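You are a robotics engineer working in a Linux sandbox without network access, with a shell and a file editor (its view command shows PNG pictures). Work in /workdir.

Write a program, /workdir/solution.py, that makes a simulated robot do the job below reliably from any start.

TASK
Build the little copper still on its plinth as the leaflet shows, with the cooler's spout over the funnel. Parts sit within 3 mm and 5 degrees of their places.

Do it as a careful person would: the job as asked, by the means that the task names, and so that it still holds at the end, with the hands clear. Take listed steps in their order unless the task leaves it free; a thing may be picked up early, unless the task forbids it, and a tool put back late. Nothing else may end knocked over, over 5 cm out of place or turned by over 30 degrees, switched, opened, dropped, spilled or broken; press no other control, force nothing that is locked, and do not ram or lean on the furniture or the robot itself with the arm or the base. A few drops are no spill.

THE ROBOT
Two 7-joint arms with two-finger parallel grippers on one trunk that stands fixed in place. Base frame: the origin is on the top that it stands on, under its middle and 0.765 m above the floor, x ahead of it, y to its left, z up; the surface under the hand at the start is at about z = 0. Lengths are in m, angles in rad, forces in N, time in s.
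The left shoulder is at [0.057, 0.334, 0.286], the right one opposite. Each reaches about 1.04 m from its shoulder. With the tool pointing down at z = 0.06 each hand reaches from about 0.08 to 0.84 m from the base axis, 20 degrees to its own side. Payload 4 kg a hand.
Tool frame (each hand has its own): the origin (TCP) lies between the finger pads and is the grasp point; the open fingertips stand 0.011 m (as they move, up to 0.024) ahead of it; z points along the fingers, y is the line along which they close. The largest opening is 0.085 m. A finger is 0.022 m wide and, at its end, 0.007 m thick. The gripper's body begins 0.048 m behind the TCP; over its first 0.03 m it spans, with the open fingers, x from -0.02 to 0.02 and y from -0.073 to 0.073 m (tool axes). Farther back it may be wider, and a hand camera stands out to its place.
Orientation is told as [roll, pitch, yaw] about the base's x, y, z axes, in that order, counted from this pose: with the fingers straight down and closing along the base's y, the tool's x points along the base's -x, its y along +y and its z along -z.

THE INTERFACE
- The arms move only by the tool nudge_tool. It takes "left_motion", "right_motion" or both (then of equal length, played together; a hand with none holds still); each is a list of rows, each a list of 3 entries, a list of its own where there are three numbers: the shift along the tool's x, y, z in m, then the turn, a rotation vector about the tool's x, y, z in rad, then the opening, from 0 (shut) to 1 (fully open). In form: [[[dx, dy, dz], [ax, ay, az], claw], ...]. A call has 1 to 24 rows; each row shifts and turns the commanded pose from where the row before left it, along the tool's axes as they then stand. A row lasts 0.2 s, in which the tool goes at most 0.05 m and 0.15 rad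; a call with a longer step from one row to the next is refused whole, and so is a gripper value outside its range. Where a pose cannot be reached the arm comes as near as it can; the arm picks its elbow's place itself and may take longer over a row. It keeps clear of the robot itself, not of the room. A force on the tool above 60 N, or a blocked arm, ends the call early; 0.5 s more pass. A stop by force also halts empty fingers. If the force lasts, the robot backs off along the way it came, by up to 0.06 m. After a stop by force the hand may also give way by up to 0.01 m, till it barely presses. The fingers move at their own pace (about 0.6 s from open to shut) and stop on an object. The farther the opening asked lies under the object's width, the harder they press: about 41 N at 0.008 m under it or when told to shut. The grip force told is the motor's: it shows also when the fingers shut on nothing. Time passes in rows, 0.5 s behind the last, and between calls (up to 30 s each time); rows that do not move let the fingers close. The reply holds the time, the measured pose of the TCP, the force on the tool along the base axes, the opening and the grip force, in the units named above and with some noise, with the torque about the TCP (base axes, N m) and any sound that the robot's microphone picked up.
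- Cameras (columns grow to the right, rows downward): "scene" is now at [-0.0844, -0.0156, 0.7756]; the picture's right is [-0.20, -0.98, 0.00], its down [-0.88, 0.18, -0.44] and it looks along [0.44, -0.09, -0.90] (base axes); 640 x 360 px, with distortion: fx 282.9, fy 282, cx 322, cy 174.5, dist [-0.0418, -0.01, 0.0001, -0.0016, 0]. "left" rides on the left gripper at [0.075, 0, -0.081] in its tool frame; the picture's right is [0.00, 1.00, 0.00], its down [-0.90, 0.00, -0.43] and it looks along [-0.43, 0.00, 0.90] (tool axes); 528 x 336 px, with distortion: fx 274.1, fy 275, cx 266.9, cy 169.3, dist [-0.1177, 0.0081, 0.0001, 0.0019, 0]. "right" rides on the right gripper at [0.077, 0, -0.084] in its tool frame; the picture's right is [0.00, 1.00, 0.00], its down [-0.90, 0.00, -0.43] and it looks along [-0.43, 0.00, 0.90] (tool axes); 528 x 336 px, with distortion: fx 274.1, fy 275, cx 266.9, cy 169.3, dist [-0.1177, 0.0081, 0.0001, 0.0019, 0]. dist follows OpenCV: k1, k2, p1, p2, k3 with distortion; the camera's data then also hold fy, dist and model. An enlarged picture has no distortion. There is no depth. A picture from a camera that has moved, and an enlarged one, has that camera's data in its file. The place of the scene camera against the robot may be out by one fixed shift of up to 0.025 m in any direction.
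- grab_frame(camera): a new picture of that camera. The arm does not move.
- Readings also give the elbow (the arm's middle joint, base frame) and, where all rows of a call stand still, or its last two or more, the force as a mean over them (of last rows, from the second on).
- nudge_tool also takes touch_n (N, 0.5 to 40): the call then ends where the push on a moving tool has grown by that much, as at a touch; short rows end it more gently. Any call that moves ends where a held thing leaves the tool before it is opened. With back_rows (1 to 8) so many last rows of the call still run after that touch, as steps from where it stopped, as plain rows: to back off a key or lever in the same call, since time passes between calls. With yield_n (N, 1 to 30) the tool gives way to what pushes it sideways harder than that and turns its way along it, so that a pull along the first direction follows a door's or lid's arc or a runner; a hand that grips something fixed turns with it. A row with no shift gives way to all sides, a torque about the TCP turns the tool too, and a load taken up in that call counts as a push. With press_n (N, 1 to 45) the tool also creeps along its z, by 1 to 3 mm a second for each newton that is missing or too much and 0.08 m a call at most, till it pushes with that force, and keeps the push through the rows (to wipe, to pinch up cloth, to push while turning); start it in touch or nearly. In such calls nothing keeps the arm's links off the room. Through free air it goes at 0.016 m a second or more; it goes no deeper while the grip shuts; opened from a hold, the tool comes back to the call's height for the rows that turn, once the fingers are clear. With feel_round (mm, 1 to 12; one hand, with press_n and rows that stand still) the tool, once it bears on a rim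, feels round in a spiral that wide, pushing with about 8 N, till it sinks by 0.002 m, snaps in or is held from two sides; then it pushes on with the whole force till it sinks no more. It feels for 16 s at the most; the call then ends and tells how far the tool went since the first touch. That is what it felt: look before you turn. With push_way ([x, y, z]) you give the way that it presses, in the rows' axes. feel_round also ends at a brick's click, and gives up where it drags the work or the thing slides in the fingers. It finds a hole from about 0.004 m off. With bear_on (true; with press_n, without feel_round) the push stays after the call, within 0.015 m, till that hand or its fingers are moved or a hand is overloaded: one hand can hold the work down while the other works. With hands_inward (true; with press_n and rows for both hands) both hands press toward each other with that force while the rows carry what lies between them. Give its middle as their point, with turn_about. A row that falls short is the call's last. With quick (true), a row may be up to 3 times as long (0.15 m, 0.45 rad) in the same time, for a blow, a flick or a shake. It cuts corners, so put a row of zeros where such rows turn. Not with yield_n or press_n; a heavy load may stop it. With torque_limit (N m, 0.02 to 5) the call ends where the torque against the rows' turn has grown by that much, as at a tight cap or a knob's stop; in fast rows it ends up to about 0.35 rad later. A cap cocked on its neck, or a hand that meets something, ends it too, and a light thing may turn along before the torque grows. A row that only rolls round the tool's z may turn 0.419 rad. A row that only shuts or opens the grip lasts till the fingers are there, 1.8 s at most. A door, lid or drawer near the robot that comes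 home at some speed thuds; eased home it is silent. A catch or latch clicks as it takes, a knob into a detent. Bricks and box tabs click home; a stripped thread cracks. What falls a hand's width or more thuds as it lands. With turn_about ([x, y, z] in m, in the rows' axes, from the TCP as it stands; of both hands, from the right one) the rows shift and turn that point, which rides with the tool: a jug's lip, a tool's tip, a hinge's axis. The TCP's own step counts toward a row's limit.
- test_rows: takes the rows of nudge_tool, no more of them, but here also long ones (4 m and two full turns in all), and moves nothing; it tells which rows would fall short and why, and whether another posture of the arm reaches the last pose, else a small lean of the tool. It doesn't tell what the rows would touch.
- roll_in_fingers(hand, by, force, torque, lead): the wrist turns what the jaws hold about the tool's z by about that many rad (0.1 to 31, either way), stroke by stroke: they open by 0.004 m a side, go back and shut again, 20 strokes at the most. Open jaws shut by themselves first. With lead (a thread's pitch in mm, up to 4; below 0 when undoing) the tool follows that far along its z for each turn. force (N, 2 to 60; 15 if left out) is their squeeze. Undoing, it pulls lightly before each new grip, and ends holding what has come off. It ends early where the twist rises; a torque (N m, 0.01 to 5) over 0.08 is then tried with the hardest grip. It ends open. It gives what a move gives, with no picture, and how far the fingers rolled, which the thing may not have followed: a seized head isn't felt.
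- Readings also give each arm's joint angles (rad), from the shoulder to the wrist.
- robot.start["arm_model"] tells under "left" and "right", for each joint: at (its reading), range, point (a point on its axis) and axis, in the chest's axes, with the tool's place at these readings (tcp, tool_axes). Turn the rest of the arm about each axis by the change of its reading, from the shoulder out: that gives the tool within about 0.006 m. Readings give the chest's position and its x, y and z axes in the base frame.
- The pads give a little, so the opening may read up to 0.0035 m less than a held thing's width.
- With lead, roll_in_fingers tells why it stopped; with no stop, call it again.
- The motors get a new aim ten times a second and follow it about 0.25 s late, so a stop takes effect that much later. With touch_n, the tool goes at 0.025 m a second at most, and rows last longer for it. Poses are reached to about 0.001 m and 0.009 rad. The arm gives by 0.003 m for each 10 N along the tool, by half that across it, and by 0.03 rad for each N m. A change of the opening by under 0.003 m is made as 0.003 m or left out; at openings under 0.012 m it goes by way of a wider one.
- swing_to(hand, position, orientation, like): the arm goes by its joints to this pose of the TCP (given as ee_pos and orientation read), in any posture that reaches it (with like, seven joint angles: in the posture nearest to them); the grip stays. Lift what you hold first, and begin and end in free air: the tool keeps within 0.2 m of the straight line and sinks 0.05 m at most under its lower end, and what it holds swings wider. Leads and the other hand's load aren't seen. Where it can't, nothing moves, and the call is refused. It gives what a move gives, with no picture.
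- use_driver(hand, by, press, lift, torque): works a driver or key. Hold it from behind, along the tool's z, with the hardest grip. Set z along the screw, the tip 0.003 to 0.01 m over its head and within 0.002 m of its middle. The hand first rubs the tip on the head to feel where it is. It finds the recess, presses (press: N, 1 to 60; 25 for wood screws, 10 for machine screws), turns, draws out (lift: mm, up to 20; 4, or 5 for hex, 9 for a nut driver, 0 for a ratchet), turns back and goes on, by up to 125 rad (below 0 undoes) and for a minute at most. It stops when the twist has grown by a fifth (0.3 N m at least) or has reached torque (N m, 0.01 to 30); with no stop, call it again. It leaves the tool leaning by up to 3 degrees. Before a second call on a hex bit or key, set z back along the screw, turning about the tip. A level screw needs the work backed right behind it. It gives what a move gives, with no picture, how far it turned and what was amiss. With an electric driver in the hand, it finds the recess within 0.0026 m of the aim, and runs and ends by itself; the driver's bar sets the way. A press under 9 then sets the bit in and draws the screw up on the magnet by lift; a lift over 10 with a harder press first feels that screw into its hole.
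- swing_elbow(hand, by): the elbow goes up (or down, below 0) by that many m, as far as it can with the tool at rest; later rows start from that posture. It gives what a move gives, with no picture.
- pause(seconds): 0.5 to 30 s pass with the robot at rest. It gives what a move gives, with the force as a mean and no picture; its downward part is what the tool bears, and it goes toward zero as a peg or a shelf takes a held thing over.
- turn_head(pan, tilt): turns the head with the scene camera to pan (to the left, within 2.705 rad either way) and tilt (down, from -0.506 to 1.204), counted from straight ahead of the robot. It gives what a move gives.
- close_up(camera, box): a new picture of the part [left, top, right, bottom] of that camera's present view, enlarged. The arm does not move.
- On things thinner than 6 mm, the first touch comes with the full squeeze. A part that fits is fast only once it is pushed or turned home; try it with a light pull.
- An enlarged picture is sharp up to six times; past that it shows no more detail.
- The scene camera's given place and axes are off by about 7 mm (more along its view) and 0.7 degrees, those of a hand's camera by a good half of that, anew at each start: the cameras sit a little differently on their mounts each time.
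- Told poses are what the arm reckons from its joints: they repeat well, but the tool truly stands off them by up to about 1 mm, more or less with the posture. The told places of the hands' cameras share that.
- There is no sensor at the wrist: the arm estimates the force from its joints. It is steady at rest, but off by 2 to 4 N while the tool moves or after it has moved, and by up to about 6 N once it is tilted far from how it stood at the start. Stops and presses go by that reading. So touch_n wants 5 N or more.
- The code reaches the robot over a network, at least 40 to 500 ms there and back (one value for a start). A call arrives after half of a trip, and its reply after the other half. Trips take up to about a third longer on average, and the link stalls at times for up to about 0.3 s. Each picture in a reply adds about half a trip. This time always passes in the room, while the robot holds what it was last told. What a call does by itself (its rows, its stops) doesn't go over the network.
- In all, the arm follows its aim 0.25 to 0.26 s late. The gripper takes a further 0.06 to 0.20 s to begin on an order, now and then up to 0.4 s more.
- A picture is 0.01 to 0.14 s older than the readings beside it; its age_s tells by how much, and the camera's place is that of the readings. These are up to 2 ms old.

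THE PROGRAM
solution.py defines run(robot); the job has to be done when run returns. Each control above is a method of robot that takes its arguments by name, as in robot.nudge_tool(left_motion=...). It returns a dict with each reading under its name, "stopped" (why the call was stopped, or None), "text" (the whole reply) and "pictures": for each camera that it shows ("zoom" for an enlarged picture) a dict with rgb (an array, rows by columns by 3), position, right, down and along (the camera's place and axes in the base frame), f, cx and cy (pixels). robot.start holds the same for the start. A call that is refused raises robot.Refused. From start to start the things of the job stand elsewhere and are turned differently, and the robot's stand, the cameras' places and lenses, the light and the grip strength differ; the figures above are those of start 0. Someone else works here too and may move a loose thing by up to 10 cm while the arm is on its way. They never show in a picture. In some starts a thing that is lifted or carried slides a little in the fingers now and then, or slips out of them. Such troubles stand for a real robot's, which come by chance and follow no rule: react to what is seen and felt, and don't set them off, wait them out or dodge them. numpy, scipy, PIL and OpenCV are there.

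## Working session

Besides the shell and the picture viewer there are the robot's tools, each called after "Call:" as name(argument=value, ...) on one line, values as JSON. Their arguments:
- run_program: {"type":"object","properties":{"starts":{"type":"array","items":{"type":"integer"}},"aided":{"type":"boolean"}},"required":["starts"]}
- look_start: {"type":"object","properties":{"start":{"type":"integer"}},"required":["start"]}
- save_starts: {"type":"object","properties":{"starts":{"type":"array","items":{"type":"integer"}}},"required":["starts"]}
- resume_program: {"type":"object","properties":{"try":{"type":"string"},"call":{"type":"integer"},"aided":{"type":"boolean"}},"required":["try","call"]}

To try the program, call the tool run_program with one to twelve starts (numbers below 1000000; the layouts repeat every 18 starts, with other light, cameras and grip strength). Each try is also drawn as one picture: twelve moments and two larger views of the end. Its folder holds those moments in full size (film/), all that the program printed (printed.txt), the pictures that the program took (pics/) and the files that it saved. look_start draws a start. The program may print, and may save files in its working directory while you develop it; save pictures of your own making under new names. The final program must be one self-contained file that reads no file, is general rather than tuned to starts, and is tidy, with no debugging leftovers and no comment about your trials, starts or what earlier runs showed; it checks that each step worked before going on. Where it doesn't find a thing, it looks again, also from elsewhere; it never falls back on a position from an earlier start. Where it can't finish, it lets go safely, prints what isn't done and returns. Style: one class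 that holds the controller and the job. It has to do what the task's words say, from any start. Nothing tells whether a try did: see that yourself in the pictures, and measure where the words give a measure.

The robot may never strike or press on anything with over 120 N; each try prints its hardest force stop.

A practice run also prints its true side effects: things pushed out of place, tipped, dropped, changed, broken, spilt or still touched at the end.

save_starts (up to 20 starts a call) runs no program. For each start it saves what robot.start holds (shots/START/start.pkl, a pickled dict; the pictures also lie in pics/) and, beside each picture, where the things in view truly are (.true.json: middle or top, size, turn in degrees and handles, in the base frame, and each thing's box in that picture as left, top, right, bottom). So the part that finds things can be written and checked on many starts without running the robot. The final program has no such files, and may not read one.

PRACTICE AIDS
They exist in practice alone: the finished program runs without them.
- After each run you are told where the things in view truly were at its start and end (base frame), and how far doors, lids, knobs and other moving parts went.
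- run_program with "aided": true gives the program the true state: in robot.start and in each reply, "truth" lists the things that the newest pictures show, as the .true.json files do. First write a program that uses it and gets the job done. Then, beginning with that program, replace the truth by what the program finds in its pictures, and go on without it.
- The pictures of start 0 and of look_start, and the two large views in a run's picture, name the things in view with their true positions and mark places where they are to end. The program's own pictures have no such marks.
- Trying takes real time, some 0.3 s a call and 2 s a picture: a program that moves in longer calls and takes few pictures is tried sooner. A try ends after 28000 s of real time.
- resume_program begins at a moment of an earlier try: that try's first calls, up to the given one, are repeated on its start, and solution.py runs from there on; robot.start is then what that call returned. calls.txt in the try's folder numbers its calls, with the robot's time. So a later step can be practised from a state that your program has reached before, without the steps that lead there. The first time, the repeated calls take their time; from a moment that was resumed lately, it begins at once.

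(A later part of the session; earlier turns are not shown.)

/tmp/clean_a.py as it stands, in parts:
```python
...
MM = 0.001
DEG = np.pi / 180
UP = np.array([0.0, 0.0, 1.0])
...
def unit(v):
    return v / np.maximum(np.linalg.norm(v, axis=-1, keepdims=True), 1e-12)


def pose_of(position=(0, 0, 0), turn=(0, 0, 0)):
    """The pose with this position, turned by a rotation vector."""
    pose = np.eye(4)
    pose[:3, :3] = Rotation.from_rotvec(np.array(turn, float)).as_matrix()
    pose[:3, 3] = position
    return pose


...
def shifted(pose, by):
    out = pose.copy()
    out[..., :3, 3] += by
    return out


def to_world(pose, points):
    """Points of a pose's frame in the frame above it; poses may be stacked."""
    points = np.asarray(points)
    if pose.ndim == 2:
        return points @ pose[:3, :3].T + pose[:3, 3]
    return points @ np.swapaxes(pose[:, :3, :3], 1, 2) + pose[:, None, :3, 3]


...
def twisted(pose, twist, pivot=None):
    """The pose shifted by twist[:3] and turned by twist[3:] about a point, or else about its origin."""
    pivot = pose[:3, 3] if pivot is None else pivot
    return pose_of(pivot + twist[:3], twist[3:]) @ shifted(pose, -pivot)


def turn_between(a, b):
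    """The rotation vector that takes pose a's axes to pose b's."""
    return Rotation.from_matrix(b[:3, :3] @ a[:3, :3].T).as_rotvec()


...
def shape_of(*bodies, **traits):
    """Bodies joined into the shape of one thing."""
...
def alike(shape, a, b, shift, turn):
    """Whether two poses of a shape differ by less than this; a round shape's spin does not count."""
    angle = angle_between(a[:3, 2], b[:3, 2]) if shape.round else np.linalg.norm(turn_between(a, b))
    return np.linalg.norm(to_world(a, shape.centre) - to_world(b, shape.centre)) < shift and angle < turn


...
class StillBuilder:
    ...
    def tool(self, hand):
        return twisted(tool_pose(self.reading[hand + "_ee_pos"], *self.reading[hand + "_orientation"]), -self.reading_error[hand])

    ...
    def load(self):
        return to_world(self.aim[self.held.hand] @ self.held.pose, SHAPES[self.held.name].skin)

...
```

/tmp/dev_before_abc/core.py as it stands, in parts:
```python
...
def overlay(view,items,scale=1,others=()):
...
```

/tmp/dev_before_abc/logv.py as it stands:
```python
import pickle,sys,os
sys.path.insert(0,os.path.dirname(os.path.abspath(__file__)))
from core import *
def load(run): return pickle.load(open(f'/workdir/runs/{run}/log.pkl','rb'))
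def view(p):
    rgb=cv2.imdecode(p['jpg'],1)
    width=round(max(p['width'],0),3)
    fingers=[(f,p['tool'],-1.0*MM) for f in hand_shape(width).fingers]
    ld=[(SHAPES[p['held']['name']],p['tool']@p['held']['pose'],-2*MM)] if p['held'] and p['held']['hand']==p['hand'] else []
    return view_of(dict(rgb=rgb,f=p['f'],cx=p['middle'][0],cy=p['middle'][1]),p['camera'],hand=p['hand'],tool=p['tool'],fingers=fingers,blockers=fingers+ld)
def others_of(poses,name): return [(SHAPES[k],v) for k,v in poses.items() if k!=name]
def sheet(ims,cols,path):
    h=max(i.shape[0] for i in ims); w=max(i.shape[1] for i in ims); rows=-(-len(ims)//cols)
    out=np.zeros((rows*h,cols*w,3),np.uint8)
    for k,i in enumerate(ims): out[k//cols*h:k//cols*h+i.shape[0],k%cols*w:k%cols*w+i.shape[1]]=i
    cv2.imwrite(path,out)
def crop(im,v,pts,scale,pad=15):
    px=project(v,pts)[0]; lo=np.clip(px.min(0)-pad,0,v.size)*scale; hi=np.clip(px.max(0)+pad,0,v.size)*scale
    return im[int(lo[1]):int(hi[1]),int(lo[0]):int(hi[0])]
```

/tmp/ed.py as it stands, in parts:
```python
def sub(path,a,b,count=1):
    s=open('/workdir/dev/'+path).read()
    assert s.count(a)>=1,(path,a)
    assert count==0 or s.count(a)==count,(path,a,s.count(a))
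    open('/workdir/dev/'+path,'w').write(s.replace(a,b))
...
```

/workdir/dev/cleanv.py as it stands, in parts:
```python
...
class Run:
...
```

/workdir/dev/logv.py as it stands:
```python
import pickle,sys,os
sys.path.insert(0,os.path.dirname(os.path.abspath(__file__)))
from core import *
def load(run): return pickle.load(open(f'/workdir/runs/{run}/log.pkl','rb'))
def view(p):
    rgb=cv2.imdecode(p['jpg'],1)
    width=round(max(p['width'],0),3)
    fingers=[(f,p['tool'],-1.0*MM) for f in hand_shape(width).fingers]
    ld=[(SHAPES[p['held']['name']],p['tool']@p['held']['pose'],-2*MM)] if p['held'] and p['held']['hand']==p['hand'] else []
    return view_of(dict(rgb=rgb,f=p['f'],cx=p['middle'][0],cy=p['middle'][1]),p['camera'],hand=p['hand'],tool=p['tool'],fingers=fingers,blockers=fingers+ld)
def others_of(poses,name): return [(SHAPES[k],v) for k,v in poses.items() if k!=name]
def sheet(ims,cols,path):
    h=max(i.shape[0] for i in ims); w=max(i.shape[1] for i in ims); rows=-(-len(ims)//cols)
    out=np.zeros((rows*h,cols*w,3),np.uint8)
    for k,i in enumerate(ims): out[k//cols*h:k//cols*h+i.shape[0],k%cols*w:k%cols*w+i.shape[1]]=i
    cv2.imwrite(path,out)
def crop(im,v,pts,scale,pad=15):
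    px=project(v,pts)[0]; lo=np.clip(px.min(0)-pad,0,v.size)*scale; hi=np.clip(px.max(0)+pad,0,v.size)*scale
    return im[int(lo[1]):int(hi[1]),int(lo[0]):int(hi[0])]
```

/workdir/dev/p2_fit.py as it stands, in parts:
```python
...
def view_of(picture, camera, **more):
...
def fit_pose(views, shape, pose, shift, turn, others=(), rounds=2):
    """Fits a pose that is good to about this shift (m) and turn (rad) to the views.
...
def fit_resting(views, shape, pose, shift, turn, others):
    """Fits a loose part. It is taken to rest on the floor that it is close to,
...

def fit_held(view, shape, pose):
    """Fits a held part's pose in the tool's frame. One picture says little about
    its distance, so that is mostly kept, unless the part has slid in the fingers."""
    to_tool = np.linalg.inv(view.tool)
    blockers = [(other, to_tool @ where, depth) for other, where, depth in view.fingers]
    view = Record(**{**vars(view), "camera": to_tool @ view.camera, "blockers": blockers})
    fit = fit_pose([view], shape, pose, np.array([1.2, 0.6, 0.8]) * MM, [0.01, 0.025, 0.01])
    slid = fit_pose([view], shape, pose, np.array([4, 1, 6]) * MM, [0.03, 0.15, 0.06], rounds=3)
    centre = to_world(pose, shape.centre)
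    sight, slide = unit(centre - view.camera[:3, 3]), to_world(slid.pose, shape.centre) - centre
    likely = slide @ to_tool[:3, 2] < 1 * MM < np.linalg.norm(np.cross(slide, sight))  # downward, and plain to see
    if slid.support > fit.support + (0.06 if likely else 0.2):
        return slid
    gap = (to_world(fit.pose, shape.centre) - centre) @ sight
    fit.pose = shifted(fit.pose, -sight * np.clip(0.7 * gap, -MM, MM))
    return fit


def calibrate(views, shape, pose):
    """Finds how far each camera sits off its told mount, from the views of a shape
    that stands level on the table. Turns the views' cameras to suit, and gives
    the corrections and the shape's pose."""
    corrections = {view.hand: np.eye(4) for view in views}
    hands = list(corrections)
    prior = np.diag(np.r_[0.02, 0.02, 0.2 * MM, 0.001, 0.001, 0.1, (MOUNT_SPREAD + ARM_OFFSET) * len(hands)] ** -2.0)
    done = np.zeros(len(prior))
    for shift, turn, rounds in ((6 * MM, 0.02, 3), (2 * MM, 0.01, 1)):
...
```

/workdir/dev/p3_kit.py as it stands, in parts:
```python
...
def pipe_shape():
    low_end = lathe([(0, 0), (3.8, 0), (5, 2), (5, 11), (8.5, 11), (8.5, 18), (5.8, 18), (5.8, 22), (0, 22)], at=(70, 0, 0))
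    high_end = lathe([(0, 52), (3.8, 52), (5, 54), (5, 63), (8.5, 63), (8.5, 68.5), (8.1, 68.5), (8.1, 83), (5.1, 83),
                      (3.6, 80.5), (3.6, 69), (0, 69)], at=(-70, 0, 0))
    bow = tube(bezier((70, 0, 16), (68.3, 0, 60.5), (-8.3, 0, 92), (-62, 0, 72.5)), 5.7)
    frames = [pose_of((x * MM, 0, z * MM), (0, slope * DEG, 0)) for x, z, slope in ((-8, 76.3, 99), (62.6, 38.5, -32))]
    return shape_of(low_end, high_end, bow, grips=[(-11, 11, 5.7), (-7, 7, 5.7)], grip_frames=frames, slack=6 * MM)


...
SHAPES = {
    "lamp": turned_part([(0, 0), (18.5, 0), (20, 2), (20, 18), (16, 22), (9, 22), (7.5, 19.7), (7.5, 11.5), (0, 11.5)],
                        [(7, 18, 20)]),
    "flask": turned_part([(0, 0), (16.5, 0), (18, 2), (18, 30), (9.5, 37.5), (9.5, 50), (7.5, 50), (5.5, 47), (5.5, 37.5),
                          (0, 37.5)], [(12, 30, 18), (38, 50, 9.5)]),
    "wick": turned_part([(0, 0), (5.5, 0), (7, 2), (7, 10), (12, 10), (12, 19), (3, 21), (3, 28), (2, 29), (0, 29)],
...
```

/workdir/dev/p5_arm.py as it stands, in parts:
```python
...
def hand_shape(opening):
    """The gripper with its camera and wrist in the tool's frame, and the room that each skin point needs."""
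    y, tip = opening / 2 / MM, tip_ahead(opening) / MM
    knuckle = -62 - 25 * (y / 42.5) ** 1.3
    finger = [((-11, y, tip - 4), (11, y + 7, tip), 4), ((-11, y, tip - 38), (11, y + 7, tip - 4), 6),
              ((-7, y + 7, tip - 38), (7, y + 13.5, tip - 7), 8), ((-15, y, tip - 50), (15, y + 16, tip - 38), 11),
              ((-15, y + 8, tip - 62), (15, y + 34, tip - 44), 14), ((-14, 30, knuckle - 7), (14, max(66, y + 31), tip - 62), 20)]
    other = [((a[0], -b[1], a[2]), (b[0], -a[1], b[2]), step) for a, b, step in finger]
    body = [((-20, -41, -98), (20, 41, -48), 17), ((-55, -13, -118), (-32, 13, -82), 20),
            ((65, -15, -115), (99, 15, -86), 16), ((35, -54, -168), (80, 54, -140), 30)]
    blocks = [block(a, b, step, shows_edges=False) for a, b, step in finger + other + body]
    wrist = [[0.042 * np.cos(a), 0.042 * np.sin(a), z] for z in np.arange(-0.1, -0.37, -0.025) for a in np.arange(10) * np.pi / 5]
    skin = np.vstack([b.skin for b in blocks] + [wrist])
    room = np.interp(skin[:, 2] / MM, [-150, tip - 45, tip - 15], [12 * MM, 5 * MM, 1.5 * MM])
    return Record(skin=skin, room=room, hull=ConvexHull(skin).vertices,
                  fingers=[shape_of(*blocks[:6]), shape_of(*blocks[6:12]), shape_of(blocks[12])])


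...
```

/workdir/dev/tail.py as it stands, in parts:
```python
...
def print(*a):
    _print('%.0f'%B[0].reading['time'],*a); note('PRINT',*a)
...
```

```bash
cd /workdir && export OMP_NUM_THREADS=1 OPENBLAS_NUM_THREADS=1 && python - <<'E'
s=open('/workdir/dev/p2_fit.py').read()
open('/tmp/old_fit_held.py','w').write(s[s.index('def fit_held'):s.index('def calibrate')].replace('def fit_held','def old_fit_held'))
E
cat > /tmp/e.py <<'E'
import sys; sys.path.insert(0,'/tmp')
from ed import *
s=open('/workdir/dev/p2_fit.py').read()
old=s[s.index('def fit_held'):s.index('def calibrate')]
sub('p2_fit.py',old,'''def fit_held(view, shape, pose):
    """Fits a held part's pose in the tool's frame. One picture says little about its distance, so that
    is mostly kept, unless the part has slid down in the fingers or clearly sits otherwise in them."""
    to_tool = np.linalg.inv(view.tool)
    blockers = [(other, to_tool @ where, depth) for other, where, depth in view.fingers]
    view = Record(**{**vars(view), "camera": to_tool @ view.camera, "blockers": blockers})
    centre, down = to_world(pose, shape.centre), to_tool[:3, :3] @ -UP * [1, 0, 1]
    sight, swing = unit(centre - view.camera[:3, 3]), 3.5 * MM / shape.reach

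    def moved(fit):
        return to_world(fit.pose, shape.centre) - centre

    still = fit_pose([view], shape, pose, np.array([1.2, 0.6, 0.8]) * MM, [0.01, 0.025, 0.01])
    still.pose = shifted(still.pose, -sight * np.clip(0.7 * moved(still) @ sight, -MM, MM))
    slid = fit_pose([view], shape, shifted(pose, down * 3 * MM), np.maximum(5 * np.abs(down), [1.5, 0.6, 1.5]) * MM,
                    [0.01, swing, 0.01], rounds=3)
    likely = moved(slid) @ down > -1 * MM and np.linalg.norm(np.cross(moved(slid), sight)) > 1 * MM
    other = fit_pose([view], shape, pose, np.array([4, 1, 6]) * MM, [0.05, 0.15, 0.06], rounds=3)
    return max((still, 0), (slid, 0.06 if likely else 0.2), (other, 0.22), key=lambda pair: pair[0].support - pair[1])[0]


''')
sub('p3_kit.py','(-62, 0, 72.5)), 5.7)','(-62, 0, 72.5)), 6)')
sub('p3_kit.py','(5.8, 18), (5.8, 22)','(6, 18), (6, 22)')
sub('p5_arm.py','fingers=[shape_of(*blocks[:6]), shape_of(*blocks[6:12]), shape_of(blocks[12])])','fingers=[shape_of(*blocks[:6]), shape_of(*blocks[6:12])])')
E
python /tmp/e.py; cat > /tmp/sl3.py <<'E'
import sys; sys.path.insert(0,'/workdir/dev')
from cleanv import *
exec(open('/tmp/old_fit_held.py').read())
rng=np.random.default_rng(1)
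def blur(v):
    rgb=cv2.GaussianBlur((v.rgb.astype(np.float32)/255)**2.2,(0,0),0.9*v.f/274)**(1/2.2)
    return view_of(dict(rgb=(rgb*255).astype(np.uint8),f=v.f,cx=v.middle[0],cy=v.middle[1]),v.camera,hand=v.hand,tool=v.tool,fingers=v.fingers)
res=[]
def case(run,i,name,kind,v,H,true):
    S=SHAPES[name]; pts=np.array([[0.07,0,0],[-0.07,0,0.052]]) if name=='pipe' else np.zeros((1,3)); row=dict(run=run,i=i,name=name,kind=kind)
    for key,f in (('old',old_fit_held),('new',fit_held)):
        r=f(v,S,H); e=(to_world(v.tool@r.pose,pts)-to_world(v.tool@true,pts))*1000
        row[key]=(np.linalg.norm(e[:,:2],axis=1).max(),e[np.abs(e[:,2]).argmax(),2],r.support)
    res.append(row); return r
def cases(run,i,name,v,H,extra):
    r=case(run,i,name,'asis',v,H,H)
    if not extra or not alike(SHAPES[name],r.pose,H,2*MM,2*DEG): return
    vb=blur(v); case(run,i,name,'blur',vb,H,H)
    Hs=twisted(H,np.r_[v.tool[2,:3]*[1,0,1]*rng.choice([rng.uniform(2.5,7),rng.uniform(2.5,7),rng.uniform(7,12)])*MM,0,rng.normal()*0.02,0],np.zeros(3))
    case(run,i,name,'slide',v,Hs,H); case(run,i,name,'blurslide',vb,Hs,H)
for run in sys.argv[2:]:
    if run=='65':
        R=Run.__new__(Run); vars(R).update(pickle.load(open('/tmp/r65.pkl','rb'))); S=SHAPES['pipe']
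        P=fit_resting([R.view(764,'right',0.027)],S,pose_of((0.4136,-0.2727,0.008),UP*-89*DEG),2*MM,0.06,[]).pose
        H=np.linalg.inv(shifted(R.view(770,'right',0.011).tool,-UP*0.0609))@P; H[1,3]=0
        for k in (770,776,786,796,806,817,824,827,834,837): cases(run,k,'pipe',R.view(k,'right',0.011),H,False)
        continue
    L=load(run); pics=L['pics']
    for i,p in enumerate(pics[:-1]):
        h=p['held']
        if not h or h['hand']!=p['hand']: continue
        prev=pics[i-1]['held']; nxt=pics[i+1]['held']
        if prev and nxt and np.allclose(nxt['pose'],h['pose']): continue
        cases(run,i,h['name'],view(p),h['pose'],h['name']=='pipe' or rng.random()<0.3)
pickle.dump(res,open(sys.argv[1],'wb')); print('done',len(res))
E
cat > /tmp/sl4.py <<'E'
import pickle,numpy as np
res=pickle.load(open('/tmp/sl1.pkl','rb'))+pickle.load(open('/tmp/sl2.pkl','rb'))
for pipe in (False,True):
    for kind in ('asis','blur','slide','blurslide'):
        rs=[r for r in res if r['kind']==kind and (r['name']=='pipe')==pipe]
        print('pipe' if pipe else 'rest',kind,len(rs),' | '.join('%s lat>1.5 %d >2.5 %d, z>2.5 %d >5 %d, minsup %.2f'%(k,(a[:,0]>1.5).sum(),(a[:,0]>2.5).sum(),(abs(a[:,1])>2.5).sum(),(abs(a[:,1])>5).sum(),a[:,2].min()) for k in ('old','new') for a in [np.array([r[k] for r in rs])]))
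for r in res:
    if r['kind']=='asis' and max(r['old'][0],abs(r['old'][1]),r['new'][0],abs(r['new'][1]))>2.4: print(r['run'],r['i'],r['name'],np.round(r['old'],2),np.round(r['new'],2))
E
(nohup python /tmp/sl3.py /tmp/sl1.pkl 65 027_start46 027_start49 027_start50 027_start51 027_start52 028_start35 028_start43 028_start59 028_start61 022_start3 022_start12 > /tmp/a1.txt 2>&1 &); (nohup python /tmp/sl3.py /tmp/sl2.pkl 023_start18 023_start19 023_start20 023_start21 023_start22 024_start24 024_start26 024_start27 024_start29 024_start30 021_start1 020_start5 > /tmp/a2.txt 2>&1 &) ; sleep 5; for i in $(seq 56); do pgrep -f sl3.py >/dev/null || break; sleep 10; done; cat /tmp/a1.txt /tmp/a2.txt; python /tmp/sl4.py
```

```text
done 752
done 784
rest asis 708 old lat>1.5 30 >2.5 2, z>2.5 9 >5 3, minsup 0.44 | new lat>1.5 29 >2.5 2, z>2.5 10 >5 3, minsup 0.44
rest blur 211 old lat>1.5 10 >2.5 0, z>2.5 0 >5 0, minsup 0.33 | new lat>1.5 9 >2.5 1, z>2.5 0 >5 0, minsup 0.33
rest slide 211 old lat>1.5 15 >2.5 2, z>2.5 8 >5 4, minsup 0.18 | new lat>1.5 13 >2.5 1, z>2.5 5 >5 1, minsup 0.50
rest blurslide 211 old lat>1.5 37 >2.5 8, z>2.5 11 >5 4, minsup 0.13 | new lat>1.5 31 >2.5 4, z>2.5 8 >5 2, minsup 0.31
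pipe asis 57 old lat>1.5 3 >2.5 0, z>2.5 3 >5 1, minsup 0.32 | new lat>1.5 2 >2.5 0, z>2.5 1 >5 0, minsup 0.32
pipe blur 46 old lat>1.5 7 >2.5 6, z>2.5 6 >5 1, minsup 0.39 | new lat>1.5 1 >2.5 0, z>2.5 0 >5 0, minsup 0.39
pipe slide 46 old lat>1.5 23 >2.5 15, z>2.5 39 >5 30, minsup 0.43 | new lat>1.5 19 >2.5 8, z>2.5 27 >5 14, minsup 0.42
pipe blurslide 46 old lat>1.5 31 >2.5 25, z>2.5 44 >5 36, minsup 0.33 | new lat>1.5 21 >2.5 11, z>2.5 31 >5 15, minsup 0.32
65 770 pipe [ 1.64 -4.06  0.48] [ 0.65 -0.39  0.34]
027_start51 123 pipe [ 0.91 -4.06  0.65] [ 0.59 -4.09  0.65]
027_start52 32 flask [ 0.4  -4.64  0.73] [ 0.37 -4.68  0.71]
022_start3 77 stove [  2.43 -13.99   0.83] [  2.44 -13.98   0.83]
022_start12 170 tub [  0.79 -11.18   0.66] [  0.75 -11.18   0.66]
023_start18 26 lamp [ 1.8  -3.24  0.83] [ 1.74 -3.17  0.83]
023_start20 46 funnel [0.2  4.23 0.78] [0.04 4.08 0.78]
024_start24 69 boiler [ 0.76 -4.39  0.76] [ 0.75 -4.4   0.76]
024_start26 39 wick [ 0.45 -2.77  0.84] [ 0.44 -2.77  0.84]
024_start26 169 thermometer [ 1.9  -4.27  0.77] [ 1.14 -3.73  0.74]
024_start27 44 funnel [0.86 0.17 0.77] [ 4.94 -4.16  0.85]
024_start29 122 pipe [ 1.   -8.05  0.58] [ 0.32 -0.62  0.52]
021_start1 238 thermometer [ 4.22 -7.89  0.7 ] [ 0.43 -5.3   0.75]
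020_start5 59 funnel [ 2.47 -0.64  0.69] [ 1.44 -0.3   0.63]
020_start5 76 pedestal [ 6.42 -0.85  0.87] [ 4.9  -1.02  0.85]
```

```bash
cd /workdir && export OMP_NUM_THREADS=1 OPENBLAS_NUM_THREADS=1 && cat > /tmp/p7.py <<'E'
import sys; sys.path.insert(0,'/workdir/dev')
from cleanv import *
np.set_printoptions(precision=1)
ims=[]
for run,i in (('024_start27',44),('023_start20',46),('027_start51',123)):
    L=load(run); p=L['pics'][i]; h=p['held']; S=SHAPES[h['name']]; v=view(p); pose=h['pose']
    to=np.linalg.inv(v.tool); vv=Record(**{**vars(v),'camera':to@v.camera,'blockers':[(o,to@w,d) for o,w,d in v.fingers]})
    c=to_world(pose,S.centre); down=to[:3,:3]@-UP*[1,0,1]; sight=unit(c-vv.camera[:3,3]); print(run,'down',down,'sight',sight,'f',v.f)
    fs=[fit_pose([vv],S,pose,np.array([1.2,0.6,0.8])*MM,[0.01,0.025,0.01]),fit_pose([vv],S,shifted(pose,down*3*MM),np.maximum(5*np.abs(down),[1.5,.6,1.5])*MM,[0.01,3.5*MM/S.reach,0.01],rounds=3),fit_pose([vv],S,pose,np.array([4,1,6])*MM,[0.05,0.15,0.06],rounds=3)]
    for f in fs:
        m=to_world(f.pose,S.centre)-c; print('  %.2f'%f.support,f.count,m*1000,'across %.1f'%(np.linalg.norm(np.cross(m,sight))*1000),turn_between(pose,f.pose)/DEG)
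    for Q in (pose,fs[0].pose,fs[1].pose):
        im=crop(overlay(v,[(S,v.tool@Q)],3),v,to_world(v.tool@pose,S.skin),3); ims.append(cv2.resize(im,None,fx=400/max(im.shape),fy=400/max(im.shape)))
sheet(ims,3,'/tmp/v1.png')
E
python /tmp/p7.py; grep -n -A28 "PLAN funnel" runs/024_start27/log.txt | grep "held\|LOWER\|PLAN\|loose" | cut -c1-150;  grep -n -A28 "PLAN funnel" runs/023_start20/log.txt | grep "held\|LOWER\|PLAN\|loose" | cut -c1-150
```

```text
024_start27 down [0.5 0.  0.9] sight [-0.6 -0.   0.8] f 571.5
  0.77 132 [-0.5  0.9  0.2] across 0.9 [0.1 0.  0.1]
  0.85 143 [-3.   0.9  5.6] across 1.3 [0.1 2.2 0.1]
  0.89 143 [-3.6  0.6  5.9] across 0.8 [1.  0.4 0.8]
023_start20 down [-0. -0.  1.] sight [-0.6 -0.   0.8] f 552.5
  0.56 146 [-1.7 -0.1 -1.7] across 2.4 [ 0.  -1.1 -0. ]
  0.78 153 [ 0.1  0.1 -4.1] across 2.2 [ 0.  -0.3 -0. ]
  0.78 153 [ 0.3  0.1 -4.3] across 2.2 [ 0.2 -0.2  0. ]
027_start51 down [ 0.1 -0.   1. ] sight [-0.5 -0.   0.9] f 271.8
  0.58 206 [ 0.1 -0.   0.1] across 0.1 [ 0.1 -0.1  0. ]
  0.65 207 [0.4 0.1 3.3] across 2.0 [-0.   0.6 -0.2]
  0.64 209 [0.4 0.2 3.1] across 2.0 [ 0.   0.7 -0.4]
159: 258.2 c134 PLAN funnel right cost 1.8 w 32 open 48 lean 29>30 goal [ 238.66 -168.92   59.94] real 529
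165- 263.5 c138  loose funnel sup 0.83 n 152 [-0.55  1.42  0.11] [ 0.73 -0.12  0.08] tilt 57.9 
169- 267.2 c141  loose funnel sup 0.78 n 129 [-0.08  0.23  0.06] [ 0.15 -0.03  0.03] tilt 57.7 
176- 274.4 c147  held funnel sup 0.89 n 143 [-3.69  0.73  5.94] [0.43 0.33 0.95] 
183- 281.6 c152  held funnel sup 0.75 n 132 [-0.09  0.04 -0.04] [ 0.   -0.31 -0.  ] 
160: 266.4 c139 PLAN funnel left cost 0.8 w 32 open 48 lean 0>0 goal [238.36 -69.35  59.94] real 588
168- 289.6 c148  loose funnel sup 0.81 n 170 [ 0.13 -0.98  0.  ] [ 0. -0.  0.] tilt 0.0 
172- 293.4 c151  loose funnel sup 0.81 n 170 [ 0.09  0.01 -0.  ] [0. 0. 0.] tilt 0.0 
179- 300.8 c158  held funnel sup 0.81 n 151 [-0.17  0.1  -0.12] [ 0.06 -0.24  0.  ] 
186- 306.0 c163  held funnel sup 0.79 n 153 [ 0.27  0.07 -4.23] [ 0.16 -0.18  0.  ] 
188- 306.0 c164  held funnel sup 0.80 n 153 [ 0.01 -0.02 -0.01] [0.   0.01 0.  ] 
```

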